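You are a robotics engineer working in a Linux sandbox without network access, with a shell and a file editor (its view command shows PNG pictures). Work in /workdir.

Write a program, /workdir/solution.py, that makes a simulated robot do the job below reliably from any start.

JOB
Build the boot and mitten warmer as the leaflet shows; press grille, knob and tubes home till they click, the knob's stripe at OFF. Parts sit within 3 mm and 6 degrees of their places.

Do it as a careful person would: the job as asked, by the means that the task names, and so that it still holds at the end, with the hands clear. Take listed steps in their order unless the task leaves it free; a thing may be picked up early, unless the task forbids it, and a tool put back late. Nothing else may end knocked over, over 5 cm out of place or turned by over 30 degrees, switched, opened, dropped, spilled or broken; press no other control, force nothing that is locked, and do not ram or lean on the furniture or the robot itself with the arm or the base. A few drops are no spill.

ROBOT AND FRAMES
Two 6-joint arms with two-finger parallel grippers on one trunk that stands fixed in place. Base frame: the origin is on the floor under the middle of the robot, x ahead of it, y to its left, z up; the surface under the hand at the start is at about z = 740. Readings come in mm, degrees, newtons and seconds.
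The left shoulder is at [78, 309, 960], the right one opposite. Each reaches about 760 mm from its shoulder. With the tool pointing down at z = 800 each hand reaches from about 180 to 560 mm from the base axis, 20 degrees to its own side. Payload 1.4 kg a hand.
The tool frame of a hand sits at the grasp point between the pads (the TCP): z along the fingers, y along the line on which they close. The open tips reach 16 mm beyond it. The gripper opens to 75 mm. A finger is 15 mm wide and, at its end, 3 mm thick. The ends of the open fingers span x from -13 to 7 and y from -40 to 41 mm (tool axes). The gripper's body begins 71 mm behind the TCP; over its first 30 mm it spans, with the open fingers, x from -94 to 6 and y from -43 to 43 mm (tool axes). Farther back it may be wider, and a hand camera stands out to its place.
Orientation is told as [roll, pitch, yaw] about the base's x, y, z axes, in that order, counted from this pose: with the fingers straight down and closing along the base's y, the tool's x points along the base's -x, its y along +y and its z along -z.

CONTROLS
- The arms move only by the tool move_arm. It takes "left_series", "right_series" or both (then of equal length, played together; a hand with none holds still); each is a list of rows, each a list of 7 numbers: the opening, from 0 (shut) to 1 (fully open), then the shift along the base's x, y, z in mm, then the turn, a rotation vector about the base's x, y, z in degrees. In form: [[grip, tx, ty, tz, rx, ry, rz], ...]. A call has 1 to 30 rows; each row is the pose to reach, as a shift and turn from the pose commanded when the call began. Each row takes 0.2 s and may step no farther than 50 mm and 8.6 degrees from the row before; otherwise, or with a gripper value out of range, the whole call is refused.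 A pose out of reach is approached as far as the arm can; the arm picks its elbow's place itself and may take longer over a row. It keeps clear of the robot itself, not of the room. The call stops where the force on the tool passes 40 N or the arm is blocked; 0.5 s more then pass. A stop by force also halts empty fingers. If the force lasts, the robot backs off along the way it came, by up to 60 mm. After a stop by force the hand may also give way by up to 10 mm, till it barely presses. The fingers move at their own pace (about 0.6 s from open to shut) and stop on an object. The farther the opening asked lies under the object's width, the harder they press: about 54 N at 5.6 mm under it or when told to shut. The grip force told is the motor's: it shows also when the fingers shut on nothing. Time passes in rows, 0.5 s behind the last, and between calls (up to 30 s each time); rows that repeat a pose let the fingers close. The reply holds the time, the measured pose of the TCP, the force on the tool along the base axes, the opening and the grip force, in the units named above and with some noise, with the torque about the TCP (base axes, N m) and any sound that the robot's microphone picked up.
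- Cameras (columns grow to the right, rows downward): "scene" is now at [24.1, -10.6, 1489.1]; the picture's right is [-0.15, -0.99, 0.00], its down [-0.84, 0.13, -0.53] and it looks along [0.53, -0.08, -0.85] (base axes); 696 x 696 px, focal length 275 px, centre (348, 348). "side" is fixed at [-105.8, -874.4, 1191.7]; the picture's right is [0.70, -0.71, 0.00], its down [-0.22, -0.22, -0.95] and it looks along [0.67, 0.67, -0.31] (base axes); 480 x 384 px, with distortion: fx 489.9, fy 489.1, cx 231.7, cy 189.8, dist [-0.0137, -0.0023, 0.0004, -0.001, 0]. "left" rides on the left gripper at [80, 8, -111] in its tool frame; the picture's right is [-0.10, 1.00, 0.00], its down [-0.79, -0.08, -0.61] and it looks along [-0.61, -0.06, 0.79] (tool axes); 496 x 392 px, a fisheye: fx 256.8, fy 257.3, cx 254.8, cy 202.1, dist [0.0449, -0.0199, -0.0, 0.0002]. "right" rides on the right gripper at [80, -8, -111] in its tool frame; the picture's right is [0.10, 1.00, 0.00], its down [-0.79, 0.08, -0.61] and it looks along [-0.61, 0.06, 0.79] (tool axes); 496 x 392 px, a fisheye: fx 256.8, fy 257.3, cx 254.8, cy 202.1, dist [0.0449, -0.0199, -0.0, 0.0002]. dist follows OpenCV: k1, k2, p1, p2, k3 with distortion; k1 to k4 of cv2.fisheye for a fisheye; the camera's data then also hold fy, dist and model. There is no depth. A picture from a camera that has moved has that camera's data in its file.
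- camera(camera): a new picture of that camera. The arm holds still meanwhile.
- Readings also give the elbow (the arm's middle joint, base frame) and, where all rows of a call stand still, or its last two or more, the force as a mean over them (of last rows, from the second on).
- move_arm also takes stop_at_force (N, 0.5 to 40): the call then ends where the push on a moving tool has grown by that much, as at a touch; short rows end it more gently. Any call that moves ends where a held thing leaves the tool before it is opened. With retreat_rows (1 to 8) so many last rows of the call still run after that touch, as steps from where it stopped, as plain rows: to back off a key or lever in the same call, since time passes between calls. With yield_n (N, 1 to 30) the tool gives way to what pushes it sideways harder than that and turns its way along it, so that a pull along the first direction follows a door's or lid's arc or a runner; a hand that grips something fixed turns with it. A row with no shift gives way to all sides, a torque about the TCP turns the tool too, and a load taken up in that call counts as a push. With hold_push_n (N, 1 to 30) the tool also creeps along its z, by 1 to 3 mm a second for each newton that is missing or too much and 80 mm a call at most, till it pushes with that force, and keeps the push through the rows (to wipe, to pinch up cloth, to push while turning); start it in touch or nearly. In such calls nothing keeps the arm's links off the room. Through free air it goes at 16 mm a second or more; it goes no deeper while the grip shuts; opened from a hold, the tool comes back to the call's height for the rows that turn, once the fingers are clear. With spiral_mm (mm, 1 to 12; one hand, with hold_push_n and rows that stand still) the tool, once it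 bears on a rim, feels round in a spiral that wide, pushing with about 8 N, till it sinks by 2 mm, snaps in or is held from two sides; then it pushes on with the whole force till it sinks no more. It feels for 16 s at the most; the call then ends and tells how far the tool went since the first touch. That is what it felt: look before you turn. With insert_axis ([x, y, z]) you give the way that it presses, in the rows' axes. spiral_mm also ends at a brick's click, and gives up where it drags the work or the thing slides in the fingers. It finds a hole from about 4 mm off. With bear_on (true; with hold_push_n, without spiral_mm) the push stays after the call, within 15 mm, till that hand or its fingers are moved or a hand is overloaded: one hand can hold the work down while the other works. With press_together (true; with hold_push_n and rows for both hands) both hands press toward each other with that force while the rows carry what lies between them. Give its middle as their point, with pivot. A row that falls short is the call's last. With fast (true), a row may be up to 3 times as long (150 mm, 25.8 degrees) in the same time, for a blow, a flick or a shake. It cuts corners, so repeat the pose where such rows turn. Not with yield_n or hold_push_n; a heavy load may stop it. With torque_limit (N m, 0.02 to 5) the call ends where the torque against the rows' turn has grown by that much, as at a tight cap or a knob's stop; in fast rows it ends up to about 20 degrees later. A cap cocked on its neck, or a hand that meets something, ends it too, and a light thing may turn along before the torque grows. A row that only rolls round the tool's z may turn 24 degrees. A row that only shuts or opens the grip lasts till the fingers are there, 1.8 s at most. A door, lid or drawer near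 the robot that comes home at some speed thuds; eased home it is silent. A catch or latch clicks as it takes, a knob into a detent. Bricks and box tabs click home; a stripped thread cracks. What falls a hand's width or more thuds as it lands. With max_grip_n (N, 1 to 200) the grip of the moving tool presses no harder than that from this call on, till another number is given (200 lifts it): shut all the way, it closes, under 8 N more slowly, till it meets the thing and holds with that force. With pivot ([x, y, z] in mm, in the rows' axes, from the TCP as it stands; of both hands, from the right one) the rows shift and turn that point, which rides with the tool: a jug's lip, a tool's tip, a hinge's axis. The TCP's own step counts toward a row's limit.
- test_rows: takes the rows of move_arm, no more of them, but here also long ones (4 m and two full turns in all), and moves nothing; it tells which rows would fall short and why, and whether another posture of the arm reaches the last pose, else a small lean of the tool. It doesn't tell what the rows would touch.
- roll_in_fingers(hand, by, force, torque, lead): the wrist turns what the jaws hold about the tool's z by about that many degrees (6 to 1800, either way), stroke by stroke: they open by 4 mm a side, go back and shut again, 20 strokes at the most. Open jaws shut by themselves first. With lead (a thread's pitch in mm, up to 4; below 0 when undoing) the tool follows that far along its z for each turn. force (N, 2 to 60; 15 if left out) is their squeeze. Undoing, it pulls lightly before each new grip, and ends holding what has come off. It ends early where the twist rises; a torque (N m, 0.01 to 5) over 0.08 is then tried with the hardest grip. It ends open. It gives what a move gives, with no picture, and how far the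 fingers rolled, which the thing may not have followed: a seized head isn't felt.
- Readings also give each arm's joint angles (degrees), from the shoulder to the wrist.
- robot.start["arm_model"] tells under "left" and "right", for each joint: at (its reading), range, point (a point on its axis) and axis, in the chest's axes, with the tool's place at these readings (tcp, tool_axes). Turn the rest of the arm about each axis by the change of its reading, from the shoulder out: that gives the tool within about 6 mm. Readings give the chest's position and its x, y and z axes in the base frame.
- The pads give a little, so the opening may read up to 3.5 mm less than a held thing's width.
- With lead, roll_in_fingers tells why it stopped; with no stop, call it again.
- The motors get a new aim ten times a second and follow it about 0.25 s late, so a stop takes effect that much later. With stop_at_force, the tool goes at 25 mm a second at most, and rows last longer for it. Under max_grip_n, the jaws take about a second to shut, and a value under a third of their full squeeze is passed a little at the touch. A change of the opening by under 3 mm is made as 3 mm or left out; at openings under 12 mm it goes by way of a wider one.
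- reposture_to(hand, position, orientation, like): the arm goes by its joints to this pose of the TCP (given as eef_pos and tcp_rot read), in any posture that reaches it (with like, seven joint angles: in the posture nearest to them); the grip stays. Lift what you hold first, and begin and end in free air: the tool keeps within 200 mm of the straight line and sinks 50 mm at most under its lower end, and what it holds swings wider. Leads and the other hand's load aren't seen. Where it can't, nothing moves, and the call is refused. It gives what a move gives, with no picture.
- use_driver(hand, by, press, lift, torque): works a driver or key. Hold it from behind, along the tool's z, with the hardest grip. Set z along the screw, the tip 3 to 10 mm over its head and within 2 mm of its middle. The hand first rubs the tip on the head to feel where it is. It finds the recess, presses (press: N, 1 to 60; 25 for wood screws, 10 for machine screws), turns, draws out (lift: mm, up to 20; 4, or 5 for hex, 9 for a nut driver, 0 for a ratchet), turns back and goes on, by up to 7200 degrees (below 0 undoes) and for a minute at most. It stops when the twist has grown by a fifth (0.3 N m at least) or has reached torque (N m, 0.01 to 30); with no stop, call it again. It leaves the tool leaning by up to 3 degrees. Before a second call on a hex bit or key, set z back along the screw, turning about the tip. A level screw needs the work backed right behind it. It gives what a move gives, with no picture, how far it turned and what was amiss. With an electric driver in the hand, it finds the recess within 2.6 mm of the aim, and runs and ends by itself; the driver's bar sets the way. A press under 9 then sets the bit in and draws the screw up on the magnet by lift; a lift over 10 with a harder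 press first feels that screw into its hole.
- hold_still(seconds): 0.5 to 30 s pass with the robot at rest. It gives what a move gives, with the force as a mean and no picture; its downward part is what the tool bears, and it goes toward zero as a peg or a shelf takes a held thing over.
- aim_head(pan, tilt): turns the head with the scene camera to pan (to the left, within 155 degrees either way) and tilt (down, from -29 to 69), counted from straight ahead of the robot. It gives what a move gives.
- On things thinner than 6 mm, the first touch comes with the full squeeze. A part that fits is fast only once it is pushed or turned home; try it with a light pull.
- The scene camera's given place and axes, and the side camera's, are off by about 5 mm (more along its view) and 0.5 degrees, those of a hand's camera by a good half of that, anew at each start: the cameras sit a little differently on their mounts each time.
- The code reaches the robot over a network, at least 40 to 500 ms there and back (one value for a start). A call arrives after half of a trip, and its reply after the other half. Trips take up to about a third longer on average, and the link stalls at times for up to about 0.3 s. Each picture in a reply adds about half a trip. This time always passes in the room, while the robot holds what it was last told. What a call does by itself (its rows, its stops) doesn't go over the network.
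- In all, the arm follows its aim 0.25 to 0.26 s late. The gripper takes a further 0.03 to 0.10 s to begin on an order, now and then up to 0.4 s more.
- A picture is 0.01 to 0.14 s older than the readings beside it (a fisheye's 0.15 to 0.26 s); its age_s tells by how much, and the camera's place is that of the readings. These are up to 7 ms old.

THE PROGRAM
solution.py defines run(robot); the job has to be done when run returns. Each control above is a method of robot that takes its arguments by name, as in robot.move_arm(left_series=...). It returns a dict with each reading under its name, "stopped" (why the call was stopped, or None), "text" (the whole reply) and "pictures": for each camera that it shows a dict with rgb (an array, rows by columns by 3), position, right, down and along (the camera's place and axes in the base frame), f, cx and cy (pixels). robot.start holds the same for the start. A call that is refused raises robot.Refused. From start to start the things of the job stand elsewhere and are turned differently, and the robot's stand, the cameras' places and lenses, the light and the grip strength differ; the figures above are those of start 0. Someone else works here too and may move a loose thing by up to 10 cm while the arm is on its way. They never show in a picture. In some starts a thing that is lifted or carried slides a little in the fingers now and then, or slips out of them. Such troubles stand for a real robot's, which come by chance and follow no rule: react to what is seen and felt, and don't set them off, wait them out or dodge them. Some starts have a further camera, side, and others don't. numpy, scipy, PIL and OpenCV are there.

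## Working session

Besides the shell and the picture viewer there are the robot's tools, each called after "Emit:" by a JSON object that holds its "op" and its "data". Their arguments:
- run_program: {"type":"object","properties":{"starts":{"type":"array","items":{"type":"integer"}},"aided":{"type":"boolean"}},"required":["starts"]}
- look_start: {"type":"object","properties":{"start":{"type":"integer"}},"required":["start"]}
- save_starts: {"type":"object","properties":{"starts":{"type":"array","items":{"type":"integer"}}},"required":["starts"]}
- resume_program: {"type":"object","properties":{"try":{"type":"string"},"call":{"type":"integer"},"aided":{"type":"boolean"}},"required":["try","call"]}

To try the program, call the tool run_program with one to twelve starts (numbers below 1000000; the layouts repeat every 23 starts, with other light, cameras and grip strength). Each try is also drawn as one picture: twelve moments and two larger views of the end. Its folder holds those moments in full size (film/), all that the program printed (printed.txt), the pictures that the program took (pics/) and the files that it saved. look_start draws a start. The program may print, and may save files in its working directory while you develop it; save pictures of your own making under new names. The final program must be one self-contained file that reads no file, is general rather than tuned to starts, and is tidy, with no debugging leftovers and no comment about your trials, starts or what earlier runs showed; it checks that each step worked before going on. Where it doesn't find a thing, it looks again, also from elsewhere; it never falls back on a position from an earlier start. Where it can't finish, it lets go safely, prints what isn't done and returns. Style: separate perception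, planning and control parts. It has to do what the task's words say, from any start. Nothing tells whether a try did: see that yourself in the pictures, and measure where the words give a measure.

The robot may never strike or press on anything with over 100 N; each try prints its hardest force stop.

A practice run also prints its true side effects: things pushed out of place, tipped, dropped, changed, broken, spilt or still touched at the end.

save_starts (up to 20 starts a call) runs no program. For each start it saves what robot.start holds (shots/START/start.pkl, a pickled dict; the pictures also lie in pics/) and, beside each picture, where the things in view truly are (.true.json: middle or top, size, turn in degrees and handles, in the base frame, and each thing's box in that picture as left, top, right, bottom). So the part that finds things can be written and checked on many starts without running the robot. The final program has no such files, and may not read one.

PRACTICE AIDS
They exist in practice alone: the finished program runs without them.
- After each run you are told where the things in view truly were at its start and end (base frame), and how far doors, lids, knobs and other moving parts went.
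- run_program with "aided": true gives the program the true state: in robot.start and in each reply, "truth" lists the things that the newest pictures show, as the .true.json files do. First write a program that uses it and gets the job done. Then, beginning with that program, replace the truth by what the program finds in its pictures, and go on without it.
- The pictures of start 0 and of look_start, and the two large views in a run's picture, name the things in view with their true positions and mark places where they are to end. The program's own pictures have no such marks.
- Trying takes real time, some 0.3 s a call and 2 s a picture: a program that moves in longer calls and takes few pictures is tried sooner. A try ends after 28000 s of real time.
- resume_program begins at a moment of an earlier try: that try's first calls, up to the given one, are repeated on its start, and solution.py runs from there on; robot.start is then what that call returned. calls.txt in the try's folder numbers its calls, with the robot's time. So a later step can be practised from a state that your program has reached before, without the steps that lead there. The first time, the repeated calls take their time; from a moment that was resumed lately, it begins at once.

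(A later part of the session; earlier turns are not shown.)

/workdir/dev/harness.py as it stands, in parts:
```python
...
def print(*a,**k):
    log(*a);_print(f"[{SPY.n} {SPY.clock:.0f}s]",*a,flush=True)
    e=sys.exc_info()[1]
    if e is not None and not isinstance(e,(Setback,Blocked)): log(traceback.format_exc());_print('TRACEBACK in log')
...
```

Emit:
{"op": "run_program", "data": {"starts": [701,702,703,704,705,706,707,708,709,710,711,712]}}

```text
start 701: the program ran to its end; ended at 1036 s after 525 calls; force stops 0; side effects: none; picture: runs/052_start701/film.png
truly, at the start (base frame, mm): blower base middle [664.0, -9.0, 773.0], turned 107.0 degrees; fan impeller middle [426.0, 179.0, 753.0], turned 25.0 degrees; charcoal cartridge middle [384.0, 83.0, 760.0], turned 28.0 degrees; charcoal cartridge middle [476.0, -115.0, 760.0], turned -79.0 degrees; boot nozzle middle [462.0, -262.0, 774.0], turned -73.0 degrees; mitten nozzle middle [409.0, -325.0, 779.0], turned 85.0 degrees; mitten nozzle middle [436.0, -408.0, 779.0], turned -37.0 degrees; boot nozzle middle [707.0, -360.0, 774.0], turned -130.0 degrees; long air tube middle [654.0, 551.0, 756.0], turned -45.0 degrees; short air tube middle [549.0, 324.0, 756.0], turned 24.0 degrees; short air tube middle [509.0, 198.0, 756.0], turned 7.0 degrees; long air tube middle [571.0, 421.0, 756.0], turned -158.0 degrees; fan grille middle [449.0, 315.0, 750.0], turned 71.0 degrees; timer knob middle [526.0, -401.0, 749.0], turned 161.0 degrees; nozzle rack middle [600.0, -320.0, 749.0], turned -90.0 degrees
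truly, at the end (base frame, mm): blower base middle [664.0, -9.0, 773.0], turned 107.0 degrees; fan impeller middle [725.0, -90.0, 788.0], turned -8.0 degrees; charcoal cartridge middle [686.0, 35.0, 795.0], turned -22.0 degrees; charcoal cartridge middle [703.0, -19.0, 795.0], turned -39.0 degrees; boot nozzle middle [661.0, -127.0, 927.0], turned -108.0 degrees; mitten nozzle middle [616.0, 15.0, 886.0], turned 51.0 degrees; mitten nozzle middle [638.0, -56.0, 886.0], turned -49.0 degrees; boot nozzle middle [595.0, 86.0, 927.0], turned -75.0 degrees; long air tube middle [661.0, -126.0, 843.0], turned 169.0 degrees; short air tube middle [639.0, -56.0, 820.0], turned 105.0 degrees; short air tube middle [617.0, 15.0, 820.0], turned 109.0 degrees; long air tube middle [595.0, 86.0, 843.0], turned -2.0 degrees; fan grille middle [725.0, -90.0, 799.0], turned 21.0 degrees; timer knob middle [665.0, 101.0, 805.0], turned 107.0 degrees
The warmer is built.

start 702: the program ran to its end; ended at 947 s after 476 calls; force stops 0; side effects: none; picture: runs/052_start702/film.png
truly, at the start (base frame, mm): blower base middle [574.0, -66.0, 773.0], turned -47.0 degrees; fan impeller middle [453.0, 174.0, 753.0], turned -171.0 degrees; charcoal cartridge middle [365.0, 35.0, 760.0], turned -74.0 degrees; charcoal cartridge middle [353.0, -459.0, 760.0], turned -45.0 degrees; boot nozzle middle [357.0, -347.0, 774.0], turned 122.0 degrees; mitten nozzle middle [596.0, -570.0, 779.0], turned 8.0 degrees; mitten nozzle middle [430.0, -309.0, 779.0], turned -44.0 degrees; boot nozzle middle [437.0, -398.0, 774.0], turned 63.0 degrees; long air tube middle [658.0, 535.0, 756.0], turned 66.0 degrees; short air tube middle [693.0, 219.0, 756.0], turned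 157.0 degrees; short air tube middle [520.0, 218.0, 756.0], turned 2.0 degrees; long air tube middle [685.0, 306.0, 762.0], turned -111.0 degrees; fan grille middle [426.0, 262.0, 750.0], turned 108.0 degrees; timer knob middle [361.0, -554.0, 749.0], turned -68.0 degrees; nozzle rack middle [550.0, -370.0, 749.0], turned -90.0 degrees; tube board middle [592.0, 270.0, 753.0], turned -101.0 degrees
truly, at the end (base frame, mm): blower base middle [574.0, -66.0, 773.0], turned -47.0 degrees; fan impeller middle [484.0, -19.0, 788.0], turned 21.0 degrees; charcoal cartridge middle [573.0, -115.0, 795.0], turned -143.0 degrees; charcoal cartridge middle [535.0, -75.0, 795.0], turned -138.0 degrees; boot nozzle middle [527.0, 41.0, 927.0], turned 136.0 degrees; mitten nozzle middle [627.0, -68.0, 886.0], turned 97.0 degrees; mitten nozzle middle [576.0, -14.0, 886.0], turned 88.0 degrees; boot nozzle middle [677.0, -122.0, 927.0], turned 32.0 degrees; long air tube middle [677.0, -122.0, 843.0], turned -113.0 degrees; short air tube middle [627.0, -68.0, 820.0], turned -153.0 degrees; short air tube middle [577.0, -13.0, 820.0], turned 102.0 degrees; long air tube middle [527.0, 41.0, 843.0], turned -1.0 degrees; fan grille middle [484.0, -20.0, 799.0], turned 90.0 degrees; timer knob middle [620.0, -167.0, 805.0], turned -48.0 degrees
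The warmer is built.

start 703: the program ran to its end; ended at 1037 s after 466 calls; force stops 0; side effects: none; picture: runs/052_start703/film.png
truly, at the start (base frame, mm): blower base middle [460.0, -50.0, 773.0], turned -90.0 degrees; fan impeller middle [397.0, 420.0, 753.0], turned 11.0 degrees; charcoal cartridge middle [346.0, -239.0, 760.0], turned 119.0 degrees; charcoal cartridge middle [321.0, -72.0, 760.0], turned 156.0 degrees; boot nozzle middle [580.0, -406.0, 774.0], turned 174.0 degrees; mitten nozzle middle [563.0, -482.0, 779.0], turned 136.0 degrees; mitten nozzle middle [357.0, -304.0, 779.0], turned 105.0 degrees; boot nozzle middle [520.0, -295.0, 774.0], turned 33.0 degrees; long air tube middle [583.0, 364.0, 756.0], turned -159.0 degrees; short air tube middle [593.0, 237.0, 756.0], turned 126.0 degrees; short air tube middle [576.0, 104.0, 756.0], turned -22.0 degrees; long air tube middle [512.0, 275.0, 768.0], turned 84.0 degrees; fan grille middle [411.0, 289.0, 750.0], turned 27.0 degrees; timer knob middle [335.0, -403.0, 749.0], turned -166.0 degrees; nozzle rack middle [472.0, -409.0, 749.0], turned -88.0 degrees; tube board middle [500.0, 270.0, 753.0], turned -90.0 degrees
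truly, at the end (base frame, mm): blower base middle [460.0, -50.0, 773.0], turned -90.0 degrees; fan impeller middle [426.0, 45.0, 788.0], turned -49.0 degrees; charcoal cartridge middle [426.0, -86.0, 795.0], turned 0.0 degrees; charcoal cartridge middle [426.0, -30.0, 795.0], turned -46.0 degrees; boot nozzle middle [498.0, 61.0, 927.0], turned -102.0 degrees; mitten nozzle middle [498.0, -13.0, 886.0], turned -173.0 degrees; mitten nozzle middle [499.0, -87.0, 886.0], turned 143.0 degrees; boot nozzle middle [498.0, -160.0, 927.0], turned -20.0 degrees; long air tube middle [498.0, 61.0, 843.0], turned -23.0 degrees; short air tube middle [498.0, -87.0, 820.0], turned 106.0 degrees; short air tube middle [498.0, -13.0, 820.0], turned 11.0 degrees; long air tube middle [498.0, -161.0, 843.0], turned -170.0 degrees; fan grille middle [426.0, 45.0, 799.0], turned -108.0 degrees; timer knob middle [426.0, -155.0, 805.0], turned -90.0 degrees; nozzle rack middle [472.0, -409.0, 749.0], turned -88.0 degrees
The warmer is built.

start 704: the program ran to its end; ended at 1024 s after 528 calls; force stops 0; side effects: none; picture: runs/052_start704/film.png
truly, at the start (base frame, mm): blower base middle [571.0, 48.0, 773.0], turned -90.0 degrees; fan impeller middle [438.0, 192.0, 753.0], turned -47.0 degrees; charcoal cartridge middle [411.0, -88.0, 760.0], turned 42.0 degrees; charcoal cartridge middle [502.0, -209.0, 760.0], turned 144.0 degrees; boot nozzle middle [630.0, -445.0, 774.0], turned 133.0 degrees; mitten nozzle middle [503.0, -412.0, 779.0], turned 150.0 degrees; mitten nozzle middle [704.0, -67.0, 779.0], turned -90.0 degrees; boot nozzle middle [471.0, -273.0, 774.0], turned -96.0 degrees; long air tube middle [690.0, 483.0, 765.0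], turned -38.0 degrees; short air tube middle [473.0, 403.0, 756.0], turned -169.0 degrees; short air tube middle [503.0, 347.0, 756.0], turned 127.0 degrees; long air tube middle [495.0, 471.0, 756.0], turned 16.0 degrees; fan grille middle [393.0, 461.0, 750.0], turned 14.0 degrees; timer knob middle [677.0, -149.0, 749.0], turned -50.0 degrees; tube board middle [661.0, 344.0, 753.0], turned -108.0 degrees; nozzle rack middle [600.0, -270.0, 749.0], turned -90.0 degrees
truly, at the end (base frame, mm): blower base middle [571.0, 48.0, 773.0], turned -90.0 degrees; fan impeller middle [538.0, 143.0, 788.0], turned -39.0 degrees; charcoal cartridge middle [537.0, 68.0, 795.0], turned 109.0 degrees; charcoal cartridge middle [537.0, 12.0, 795.0], turned -66.0 degrees; boot nozzle middle [609.0, 159.0, 927.0], turned -129.0 degrees; mitten nozzle middle [609.0, 85.0, 886.0], turned -176.0 degrees; mitten nozzle middle [608.0, 11.0, 886.0], turned -122.0 degrees; boot nozzle middle [608.0, -63.0, 927.0], turned -60.0 degrees; long air tube middle [609.0, -63.0, 843.0], turned 81.0 degrees; short air tube middle [609.0, 11.0, 820.0], turned 112.0 degrees; short air tube middle [609.0, 85.0, 820.0], turned 61.0 degrees; long air tube middle [609.0, 159.0, 843.0], turned 13.0 degrees; fan grille middle [537.0, 143.0, 799.0], turned -16.0 degrees; timer knob middle [537.0, -57.0, 805.0], turned -90.0 degrees
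The warmer is built.

start 705: the program ran to its end; ended at 921 s after 482 calls; force stops 0; side effects: none; picture: runs/052_start705/film.png
truly, at the start (base frame, mm): blower base middle [486.0, 43.0, 773.0], turned 89.0 degrees; fan impeller middle [337.0, 252.0, 753.0], turned -7.0 degrees; charcoal cartridge middle [408.0, -442.0, 760.0], turned -139.0 degrees; charcoal cartridge middle [621.0, -144.0, 760.0], turned 8.0 degrees; boot nozzle middle [535.0, -454.0, 774.0], turned 37.0 degrees; mitten nozzle middle [355.0, 127.0, 779.0], turned 141.0 degrees; mitten nozzle middle [425.0, -169.0, 779.0], turned 37.0 degrees; boot nozzle middle [443.0, -271.0, 774.0], turned -134.0 degrees; long air tube middle [583.0, 518.0, 756.0], turned 58.0 degrees; short air tube middle [639.0, 303.0, 756.0], turned 167.0 degrees; short air tube middle [576.0, 252.0, 768.0], turned 156.0 degrees; long air tube middle [617.0, 426.0, 762.0], turned -147.0 degrees; fan grille middle [441.0, 470.0, 750.0], turned -150.0 degrees; timer knob middle [445.0, -370.0, 749.0], turned 36.0 degrees; nozzle rack middle [550.0, -270.0, 749.0], turned -90.0 degrees; tube board middle [550.0, 370.0, 753.0], turned -90.0 degrees
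truly, at the end (base frame, mm): blower base middle [486.0, 43.0, 773.0], turned 89.0 degrees; fan impeller middle [518.0, -52.0, 788.0], turned -64.0 degrees; charcoal cartridge middle [519.0, 22.0, 795.0], turned -118.0 degrees; charcoal cartridge middle [520.0, 78.0, 795.0], turned 67.0 degrees; boot nozzle middle [449.0, 154.0, 927.0], turned 67.0 degrees; mitten nozzle middle [449.0, 80.0, 886.0], turned -169.0 degrees; mitten nozzle middle [448.0, 6.0, 886.0], turned 7.0 degrees; boot nozzle middle [446.0, -67.0, 927.0], turned -67.0 degrees; long air tube middle [449.0, 154.0, 843.0], turned -10.0 degrees; short air tube middle [448.0, 80.0, 820.0], turned 61.0 degrees; short air tube middle [447.0, 6.0, 820.0], turned 110.0 degrees; long air tube middle [446.0, -68.0, 843.0], turned 126.0 degrees; fan grille middle [519.0, -53.0, 799.0], turned -173.0 degrees; timer knob middle [521.0, 147.0, 805.0], turned 89.0 degrees
The warmer is built.

start 706: the program ran to its end; ended at 1131 s after 558 calls; force stops 0; side effects: none; picture: runs/052_start706/film.png
truly, at the start (base frame, mm): blower base middle [565.0, -71.0, 773.0], turned 1.0 degrees; fan impeller middle [377.0, 75.0, 753.0], turned 103.0 degrees; charcoal cartridge middle [366.0, -75.0, 760.0], turned -96.0 degrees; charcoal cartridge middle [358.0, -353.0, 760.0], turned 130.0 degrees; boot nozzle middle [435.0, -433.0, 774.0], turned -151.0 degrees; mitten nozzle middle [569.0, -189.0, 779.0], turned -61.0 degrees; mitten nozzle middle [501.0, -212.0, 779.0], turned 30.0 degrees; boot nozzle middle [430.0, -257.0, 774.0], turned -119.0 degrees; long air tube middle [771.0, 236.0, 756.0], turned -58.0 degrees; short air tube middle [548.0, 219.0, 763.0], turned 147.0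 degrees; short air tube middle [698.0, 57.0, 756.0], turned 147.0 degrees; long air tube middle [544.0, 269.0, 762.0], turned -104.0 degrees; fan grille middle [443.0, 364.0, 750.0], turned 98.0 degrees; timer knob middle [721.0, -369.0, 749.0], turned 64.0 degrees; nozzle rack middle [550.0, -370.0, 749.0], turned -90.0 degrees; tube board middle [630.0, 254.0, 753.0], turned -111.0 degrees
truly, at the end (base frame, mm): blower base middle [565.0, -71.0, 773.0], turned 1.0 degrees; fan impeller middle [470.0, -106.0, 788.0], turned -71.0 degrees; charcoal cartridge middle [545.0, -105.0, 795.0], turned -155.0 degrees; charcoal cartridge middle [601.0, -105.0, 795.0], turned -177.0 degrees; boot nozzle middle [675.0, -32.0, 927.0], turned -61.0 degrees; mitten nozzle middle [527.0, -34.0, 886.0], turned -143.0 degrees; mitten nozzle middle [601.0, -33.0, 886.0], turned 31.0 degrees; boot nozzle middle [453.0, -34.0, 927.0], turned -51.0 degrees; long air tube middle [675.0, -31.0, 843.0], turned -122.0 degrees; short air tube middle [527.0, -33.0, 820.0], turned 91.0 degrees; short air tube middle [601.0, -32.0, 820.0], turned -99.0 degrees; long air tube middle [453.0, -34.0, 843.0], turned -14.0 degrees; fan grille middle [470.0, -106.0, 799.0], turned 77.0 degrees; timer knob middle [670.0, -104.0, 805.0], turned 1.0 degrees
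Setback: something is in the fingers' way.
The warmer is built.

start 707: the program ran to its end; ended at 927 s after 469 calls; force stops 0; side effects: none; picture: runs/052_start707/film.png
truly, at the start (base frame, mm): blower base middle [557.0, 111.0, 773.0], turned -101.0 degrees; fan impeller middle [394.0, 283.0, 753.0], turned -105.0 degrees; charcoal cartridge middle [382.0, 70.0, 760.0], turned -137.0 degrees; charcoal cartridge middle [415.0, 187.0, 760.0], turned 165.0 degrees; boot nozzle middle [417.0, -262.0, 774.0], turned -165.0 degrees; mitten nozzle middle [369.0, -28.0, 779.0], turned -158.0 degrees; mitten nozzle middle [393.0, -187.0, 779.0], turned -98.0 degrees; boot nozzle middle [627.0, -255.0, 774.0], turned -27.0 degrees; long air tube middle [656.0, 506.0, 756.0], turned -51.0 degrees; short air tube middle [490.0, 393.0, 763.0], turned -116.0 degrees; short air tube middle [639.0, 336.0, 756.0], turned 69.0 degrees; long air tube middle [416.0, 429.0, 756.0], turned 110.0 degrees; fan grille middle [379.0, 492.0, 750.0], turned 127.0 degrees; timer knob middle [471.0, -352.0, 749.0], turned -69.0 degrees; nozzle rack middle [550.0, -220.0, 749.0], turned -90.0 degrees; tube board middle [550.0, 420.0, 753.0], turned -90.0 degrees
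truly, at the end (base frame, mm): blower base middle [557.0, 111.0, 773.0], turned -101.0 degrees; fan impeller middle [541.0, 210.0, 788.0], turned 86.0 degrees; charcoal cartridge middle [517.0, 82.0, 795.0], turned -117.0 degrees; charcoal cartridge middle [528.0, 136.0, 795.0], turned 11.0 degrees; boot nozzle middle [574.0, -6.0, 927.0], turned -129.0 degrees; mitten nozzle middle [601.0, 140.0, 886.0], turned -169.0 degrees; mitten nozzle middle [588.0, 68.0, 886.0], turned -26.0 degrees; boot nozzle middle [614.0, 213.0, 927.0], turned 127.0 degrees; long air tube middle [574.0, -5.0, 843.0], turned 63.0 degrees; short air tube middle [601.0, 140.0, 820.0], turned 19.0 degrees; short air tube middle [588.0, 68.0, 820.0], turned 117.0 degrees; long air tube middle [615.0, 213.0, 843.0], turned -110.0 degrees; fan grille middle [541.0, 211.0, 799.0], turned -71.0 degrees; timer knob middle [504.0, 14.0, 805.0], turned -103.0 degrees; tube board middle [550.0, 420.0, 753.0], turned -90.0 degrees
The warmer is built.

start 708: the program ran to its end; ended at 947 s after 493 calls; force stops 0; side effects: none; picture: runs/052_start708/film.png
truly, at the start (base frame, mm): blower base middle [486.0, 93.0, 773.0], turned 179.0 degrees; fan impeller middle [365.0, 225.0, 753.0], turned 74.0 degrees; charcoal cartridge middle [614.0, -51.0, 760.0], turned 95.0 degrees; charcoal cartridge middle [380.0, -150.0, 760.0], turned -108.0 degrees; boot nozzle middle [443.0, -244.0, 774.0], turned 133.0 degrees; mitten nozzle middle [591.0, -431.0, 779.0], turned 84.0 degrees; mitten nozzle middle [451.0, -383.0, 779.0], turned -165.0 degrees; boot nozzle middle [490.0, -91.0, 774.0], turned -29.0 degrees; long air tube middle [412.0, 521.0, 756.0], turned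 84.0 degrees; short air tube middle [496.0, 307.0, 756.0], turned 175.0 degrees; short air tube middle [510.0, 224.0, 756.0], turned -126.0 degrees; long air tube middle [468.0, 449.0, 763.0], turned -79.0 degrees; fan grille middle [331.0, 450.0, 750.0], turned -62.0 degrees; timer knob middle [396.0, -345.0, 749.0], turned 179.0 degrees; tube board middle [550.0, 370.0, 753.0], turned -90.0 degrees; nozzle rack middle [550.0, -270.0, 749.0], turned -90.0 degrees
truly, at the end (base frame, mm): blower base middle [486.0, 93.0, 773.0], turned 179.0 degrees; fan impeller middle [581.0, 126.0, 788.0], turned -10.0 degrees; charcoal cartridge middle [506.0, 127.0, 795.0], turned 64.0 degrees; charcoal cartridge middle [450.0, 128.0, 795.0], turned -133.0 degrees; boot nozzle middle [374.0, 57.0, 927.0], turned -145.0 degrees; mitten nozzle middle [522.0, 55.0, 886.0], turned -179.0 degrees; mitten nozzle middle [448.0, 56.0, 886.0], turned -158.0 degrees; boot nozzle middle [597.0, 53.0, 927.0], turned -68.0 degrees; long air tube middle [374.0, 57.0, 843.0], turned -9.0 degrees; short air tube middle [522.0, 55.0, 820.0], turned 11.0 degrees; short air tube middle [448.0, 56.0, 820.0], turned 127.0 degrees; long air tube middle [596.0, 53.0, 843.0], turned 6.0 degrees; fan grille middle [582.0, 126.0, 799.0], turned -163.0 degrees; timer knob middle [382.0, 129.0, 805.0], turned 179.0 degrees
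Setback: the fingers did not close on the knob.
The warmer is built.

start 709: the program ran to its end; ended at 892 s after 449 calls; force stops 0; side effects: none; picture: runs/052_start709/film.png
truly, at the start (base frame, mm): blower base middle [456.0, -41.0, 773.0], turned -89.0 degrees; fan impeller middle [471.0, 181.0, 753.0], turned -6.0 degrees; charcoal cartridge middle [327.0, -325.0, 760.0], turned -111.0 degrees; charcoal cartridge middle [346.0, -212.0, 760.0], turned -110.0 degrees; boot nozzle middle [393.0, -296.0, 774.0], turned -91.0 degrees; mitten nozzle middle [294.0, -46.0, 779.0], turned -115.0 degrees; mitten nozzle middle [574.0, -182.0, 779.0], turned 71.0 degrees; boot nozzle middle [336.0, -577.0, 774.0], turned -171.0 degrees; long air tube middle [680.0, 497.0, 756.0], turned 52.0 degrees; short air tube middle [393.0, 246.0, 756.0], turned 152.0 degrees; short air tube middle [641.0, 217.0, 762.0], turned -105.0 degrees; long air tube middle [654.0, 284.0, 763.0], turned -81.0 degrees; fan grille middle [416.0, 391.0, 750.0], turned -87.0 degrees; timer knob middle [413.0, -361.0, 749.0], turned 106.0 degrees; nozzle rack middle [500.0, -370.0, 749.0], turned -90.0 degrees; tube board middle [579.0, 290.0, 753.0], turned -97.0 degrees
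truly, at the end (base frame, mm): blower base middle [456.0, -41.0, 773.0], turned -89.0 degrees; fan impeller middle [420.0, 54.0, 788.0], turned -26.0 degrees; charcoal cartridge middle [422.0, -77.0, 795.0], turned -87.0 degrees; charcoal cartridge middle [421.0, -22.0, 795.0], turned -4.0 degrees; boot nozzle middle [495.0, -152.0, 927.0], turned -30.0 degrees; mitten nozzle middle [495.0, -77.0, 886.0], turned -99.0 degrees; mitten nozzle middle [494.0, -3.0, 886.0], turned 79.0 degrees; boot nozzle middle [492.0, 71.0, 927.0], turned -60.0 degrees; long air tube middle [492.0, 71.0, 843.0], turned 38.0 degrees; short air tube middle [494.0, -77.0, 820.0], turned 114.0 degrees; short air tube middle [493.0, -3.0, 820.0], turned -5.0 degrees; long air tube middle [495.0, -151.0, 843.0], turned -170.0 degrees; fan grille middle [420.0, 54.0, 799.0], turned 56.0 degrees; timer knob middle [423.0, -146.0, 805.0], turned -89.0 degrees; nozzle rack middle [500.0, -370.0, 749.0], turned -90.0 degrees
The warmer is built.

start 710: the program ran to its end; ended at 919 s after 473 calls; force stops 0; side effects: none; picture: runs/052_start710/film.png
truly, at the start (base frame, mm): blower base middle [510.0, 100.0, 773.0], turned -90.0 degrees; fan impeller middle [638.0, 264.0, 753.0], turned -79.0 degrees; charcoal cartridge middle [362.0, 144.0, 760.0], turned -23.0 degrees; charcoal cartridge middle [631.0, 20.0, 760.0], turned -127.0 degrees; boot nozzle middle [736.0, -209.0, 774.0], turned -6.0 degrees; mitten nozzle middle [386.0, -355.0, 779.0], turned 118.0 degrees; mitten nozzle middle [418.0, -103.0, 779.0], turned 168.0 degrees; boot nozzle middle [675.0, -277.0, 774.0], turned 175.0 degrees; long air tube middle [445.0, 497.0, 763.0], turned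 -80.0 degrees; short air tube middle [491.0, 413.0, 763.0], turned -77.0 degrees; short air tube middle [680.0, 384.0, 756.0], turned 141.0 degrees; long air tube middle [629.0, 465.0, 756.0], turned -13.0 degrees; fan grille middle [384.0, 372.0, 750.0], turned 103.0 degrees; timer knob middle [396.0, -276.0, 749.0], turned 8.0 degrees; nozzle rack middle [550.0, -220.0, 749.0], turned -90.0 degrees; tube board middle [541.0, 465.0, 753.0], turned -74.0 degrees
truly, at the end (base frame, mm): blower base middle [510.0, 100.0, 773.0], turned -90.0 degrees; fan impeller middle [476.0, 195.0, 788.0], turned -41.0 degrees; charcoal cartridge middle [476.0, 121.0, 795.0], turned -30.0 degrees; charcoal cartridge middle [476.0, 65.0, 795.0], turned -179.0 degrees; boot nozzle middle [548.0, 211.0, 926.0], turned 2.0 degrees; mitten nozzle middle [547.0, 137.0, 886.0], turned -156.0 degrees; mitten nozzle middle [548.0, 63.0, 886.0], turned 124.0 degrees; boot nozzle middle [548.0, -11.0, 927.0], turned -117.0 degrees; long air tube middle [548.0, 211.0, 843.0], turned -1.0 degrees; short air tube middle [548.0, 63.0, 820.0], turned 134.0 degrees; short air tube middle [548.0, 137.0, 820.0], turned -154.0 degrees; long air tube middle [548.0, -11.0, 843.0], turned -52.0 degrees; fan grille middle [476.0, 195.0, 799.0], turned 73.0 degrees; timer knob middle [476.0, -5.0, 805.0], turned -88.0 degrees; tube board middle [541.0, 465.0, 753.0], turned -74.0 degrees
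Setback: the long tube has come loose.
The warmer is built.

start 711: the program ran to its end; ended at 878 s after 466 calls; force stops 0; side effects: none; picture: runs/052_start711/film.png
truly, at the start (base frame, mm): blower base middle [468.0, 27.0, 773.0], turned -89.0 degrees; fan impeller middle [366.0, 245.0, 753.0], turned 126.0 degrees; charcoal cartridge middle [408.0, -286.0, 760.0], turned 120.0 degrees; charcoal cartridge middle [368.0, -208.0, 760.0], turned 153.0 degrees; boot nozzle middle [511.0, -431.0, 774.0], turned 22.0 degrees; mitten nozzle middle [458.0, -214.0, 779.0], turned 103.0 degrees; mitten nozzle middle [633.0, -355.0, 779.0], turned 157.0 degrees; boot nozzle middle [411.0, -456.0, 774.0], turned -68.0 degrees; long air tube middle [385.0, 457.0, 756.0], turned -180.0 degrees; short air tube middle [498.0, 268.0, 762.0], turned 48.0 degrees; short air tube middle [627.0, 210.0, 762.0], turned -132.0 degrees; long air tube middle [709.0, 363.0, 756.0], turned -17.0 degrees; fan grille middle [366.0, 358.0, 750.0], turned 93.0 degrees; timer knob middle [578.0, -476.0, 749.0], turned 158.0 degrees; nozzle rack middle [550.0, -270.0, 749.0], turned -90.0 degrees; tube board middle [569.0, 341.0, 753.0], turned -93.0 degrees
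truly, at the end (base frame, mm): blower base middle [468.0, 27.0, 773.0], turned -89.0 degrees; fan impeller middle [432.0, 122.0, 788.0], turned -53.0 degrees; charcoal cartridge middle [433.0, 46.0, 795.0], turned -33.0 degrees; charcoal cartridge middle [434.0, -10.0, 795.0], turned -176.0 degrees; boot nozzle middle [504.0, 138.0, 927.0], turned 23.0 degrees; mitten nozzle middle [506.0, -10.0, 886.0], turned 164.0 degrees; mitten nozzle middle [505.0, 65.0, 886.0], turned -111.0 degrees; boot nozzle middle [508.0, -83.0, 927.0], turned 24.0 degrees; long air tube middle [504.0, 139.0, 843.0], turned 8.0 degrees; short air tube middle [506.0, -9.0, 820.0], turned 94.0 degrees; short air tube middle [505.0, 65.0, 820.0], turned 1.0 degrees; long air tube middle [508.0, -83.0, 843.0], turned 155.0 degrees; fan grille middle [432.0, 122.0, 799.0], turned -109.0 degrees; timer knob middle [435.0, -78.0, 805.0], turned -88.0 degrees
Setback: the fingers did not close on the cartridge.
The warmer is built.

start 712: the program ran to its end; ended at 974 s after 460 calls; force stops 0; side effects: none; picture: runs/052_start712/film.png
truly, at the start (base frame, mm): blower base middle [442.0, 68.0, 773.0], turned -20.0 degrees; fan impeller middle [297.0, 317.0, 753.0], turned 179.0 degrees; charcoal cartridge middle [267.0, -143.0, 760.0], turned 87.0 degrees; charcoal cartridge middle [544.0, -392.0, 760.0], turned -95.0 degrees; boot nozzle middle [537.0, -286.0, 774.0], turned -174.0 degrees; mitten nozzle middle [332.0, -326.0, 779.0], turned 100.0 degrees; mitten nozzle middle [362.0, -480.0, 779.0], turned -151.0 degrees; boot nozzle middle [306.0, -226.0, 774.0], turned 24.0 degrees; long air tube middle [526.0, 495.0, 756.0], turned 58.0 degrees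; short air tube middle [344.0, 274.0, 756.0], turned 18.0 degrees; short air tube middle [555.0, 277.0, 763.0], turned -132.0 degrees; long air tube middle [564.0, 433.0, 763.0], turned -114.0 degrees; fan grille middle [286.0, 441.0, 750.0], turned -28.0 degrees; timer knob middle [475.0, -88.0, 749.0], turned -88.0 degrees; nozzle rack middle [450.0, -270.0, 749.0], turned -90.0 degrees; tube board middle [495.0, 336.0, 753.0], turned -88.0 degrees
truly, at the end (base frame, mm): blower base middle [442.0, 68.0, 773.0], turned -20.0 degrees; fan impeller middle [342.0, 70.0, 788.0], turned 64.0 degrees; charcoal cartridge middle [411.0, 43.0, 795.0], turned -68.0 degrees; charcoal cartridge middle [464.0, 23.0, 795.0], turned 177.0 degrees; boot nozzle middle [559.0, 65.0, 927.0], turned -171.0 degrees; mitten nozzle middle [421.0, 117.0, 886.0], turned 119.0 degrees; mitten nozzle middle [490.0, 91.0, 886.0], turned -73.0 degrees; boot nozzle middle [351.0, 143.0, 927.0], turned 19.0 degrees; long air tube middle [559.0, 65.0, 843.0], turned 2.0 degrees; short air tube middle [421.0, 117.0, 820.0], turned 23.0 degrees; short air tube middle [490.0, 91.0, 820.0], turned 146.0 degrees; long air tube middle [351.0, 143.0, 843.0], turned 140.0 degrees; fan grille middle [341.0, 70.0, 799.0], turned 79.0 degrees; timer knob middle [529.0, 0.0, 805.0], turned -19.0 degrees; nozzle rack middle [450.0, -270.0, 749.0], turned -90.0 degrees; tube board middle [495.0, 336.0, 753.0], turned -88.0 degrees
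Setback: the knob is not as expected.
The warmer is built.
```

```bash
cd /workdir; ls runs/052_start712 runs/052_start712/film | head -50; cat runs/052_start712/printed.txt; grep -rl "truly" runs/052_start712 | head; ls dev/*.py | xargs grep -l "truly" | head
```

```text
runs/052_start712:
calls.txt
film
film.png
pics
printed.txt
solution.py

runs/052_start712/film:
00_0s.png
01_55s.png
02_106s.png
03_149s.png
04_227s.png
05_342s.png
06_461s.png
07_576s.png
08_664s.png
09_733s.png
10_854s.png
11_974s.png
Setback: the knob is not as expected.
The warmer is built.
runs/052_start712/solution.py
dev/core.py
dev/core_old.py
dev/e55.py
dev/good019.py
dev/solution_036.py
dev/solution_052.py
```

View /workdir/runs/052_start710/film.png

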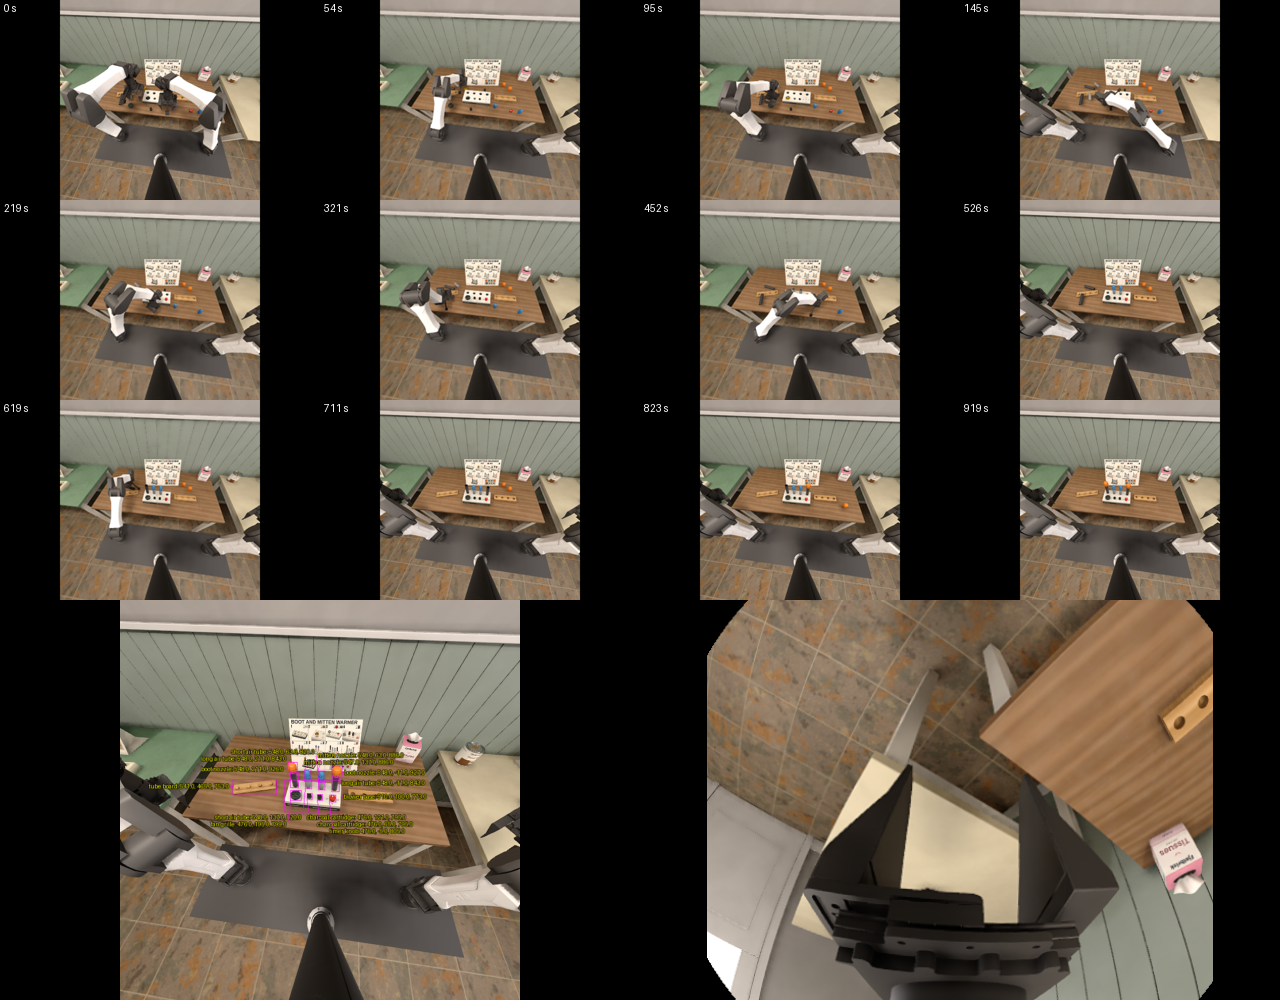

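```bash
cd /workdir/dev; cat > endchk.py <<'E'
import numpy as np,sys
# each line: start; base x y yaw; impeller; cart; cart; boot; mitten; mitten; boot; long; short; short; long; grille; knob x y z yaw
W=(-95,-34);S=(105,-34);C=[(-20,-34),(36,-34)];M=[(-37,38),(37,38)];O=[(-111,38),(111,38)]
want=[([W],788),(C,795),(C,795),(O,927),(M,886),(M,886),(O,927),(O,843),(M,820),(M,820),(O,843),([W],799),([S],805)]
for line in open(sys.argv[1]):
    if not line.strip(): continue
    p=[[float(v) for v in s.split()] for s in line.split(';')]
    x,y,a=p[1];c,s=np.cos(np.radians(a)),np.sin(np.radians(a));e=[];ez=[]
    for q,(spots,z) in zip(p[2:],want):
        l=np.array([c*(q[0]-x)+s*(q[1]-y),-s*(q[0]-x)+c*(q[1]-y)])
        e.append(min(np.linalg.norm(l-k) for k in spots));ez.append(q[2]-z)
    print(int(p[0][0]),'max xy %.1f'%max(e),'max z %.0f'%max(np.abs(ez)),'knob %.0f'%((p[-1][3]-a+180)%360-180),len(p)-2)
E
cat > e052.txt <<'E'
701;664 -9 107;725 -90 788;686 35 795;703 -19 795;661 -127 927;616 15 886;638 -56 886;595 86 927;661 -126 843;639 -56 820;617 15 820;595 86 843;725 -90 799;665 101 805 107
702;574 -66 -47;484 -19 788;573 -115 795;535 -75 795;527 41 927;627 -68 886;576 -14 886;677 -122 927;677 -122 843;627 -68 820;577 -13 820;527 41 843;484 -20 799;620 -167 805 -48
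703;460 -50 -90;426 45 788;426 -86 795;426 -30 795;498 61 927;498 -13 886;499 -87 886;498 -160 927;498 61 843;498 -87 820;498 -13 820;498 -161 843;426 45 799;426 -155 805 -90
704;571 48 -90;538 143 788;537 68 795;537 12 795;609 159 927;609 85 886;608 11 886;608 -63 927;609 -63 843;609 11 820;609 85 820;609 159 843;537 143 799;537 -57 805 -90
705;486 43 89;518 -52 788;519 22 795;520 78 795;449 154 927;449 80 886;448 6 886;446 -67 927;449 154 843;448 80 820;447 6 820;446 -68 843;519 -53 799;521 147 805 89
706;565 -71 1;470 -106 788;545 -105 795;601 -105 795;675 -32 927;527 -34 886;601 -33 886;453 -34 927;675 -31 843;527 -33 820;601 -32 820;453 -34 843;470 -106 799;670 -104 805 1
707;557 111 -101;541 210 788;517 82 795;528 136 795;574 -6 927;601 140 886;588 68 886;614 213 927;574 -5 843;601 140 820;588 68 820;615 213 843;541 211 799;504 14 805 -103
708;486 93 179;581 126 788;506 127 795;450 128 795;374 57 927;522 55 886;448 56 886;597 53 927;374 57 843;522 55 820;448 56 820;596 53 843;582 126 799;382 129 805 179
709;456 -41 -89;420 54 788;422 -77 795;421 -22 795;495 -152 927;495 -77 886;494 -3 886;492 71 927;492 71 843;494 -77 820;493 -3 820;495 -151 843;420 54 799;423 -146 805 -89
710;510 100 -90;476 195 788;476 121 795;476 65 795;548 211 926;547 137 886;548 63 886;548 -11 927;548 211 843;548 63 820;548 137 820;548 -11 843;476 195 799;476 -5 805 -88
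711;468 27 -89;432 122 788;433 46 795;434 -10 795;504 138 927;506 -10 886;505 65 886;508 -83 927;504 139 843;506 -9 820;505 65 820;508 -83 843;432 122 799;435 -78 805 -88
712;442 68 -20;342 70 788;411 43 795;464 23 795;559 65 927;421 117 886;490 91 886;351 143 927;559 65 843;421 117 820;490 91 820;351 143 843;341 70 799;529 0 805 -19
E
python endchk.py e052.txt
```

```text
701 max xy 1.2 max z 0 knob 0 13
702 max xy 1.3 max z 0 knob -1 13
703 max xy 1.0 max z 0 knob 0 13
704 max xy 1.0 max z 0 knob 0 13
705 max xy 1.1 max z 0 knob 0 13
706 max xy 1.0 max z 0 knob 0 13
707 max xy 1.5 max z 0 knob -2 13
708 max xy 0.9 max z 0 knob 0 13
709 max xy 1.2 max z 0 knob 0 13
710 max xy 1.0 max z 1 knob 2 13
711 max xy 1.0 max z 0 knob 1 13
712 max xy 1.7 max z 0 knob 1 13
```

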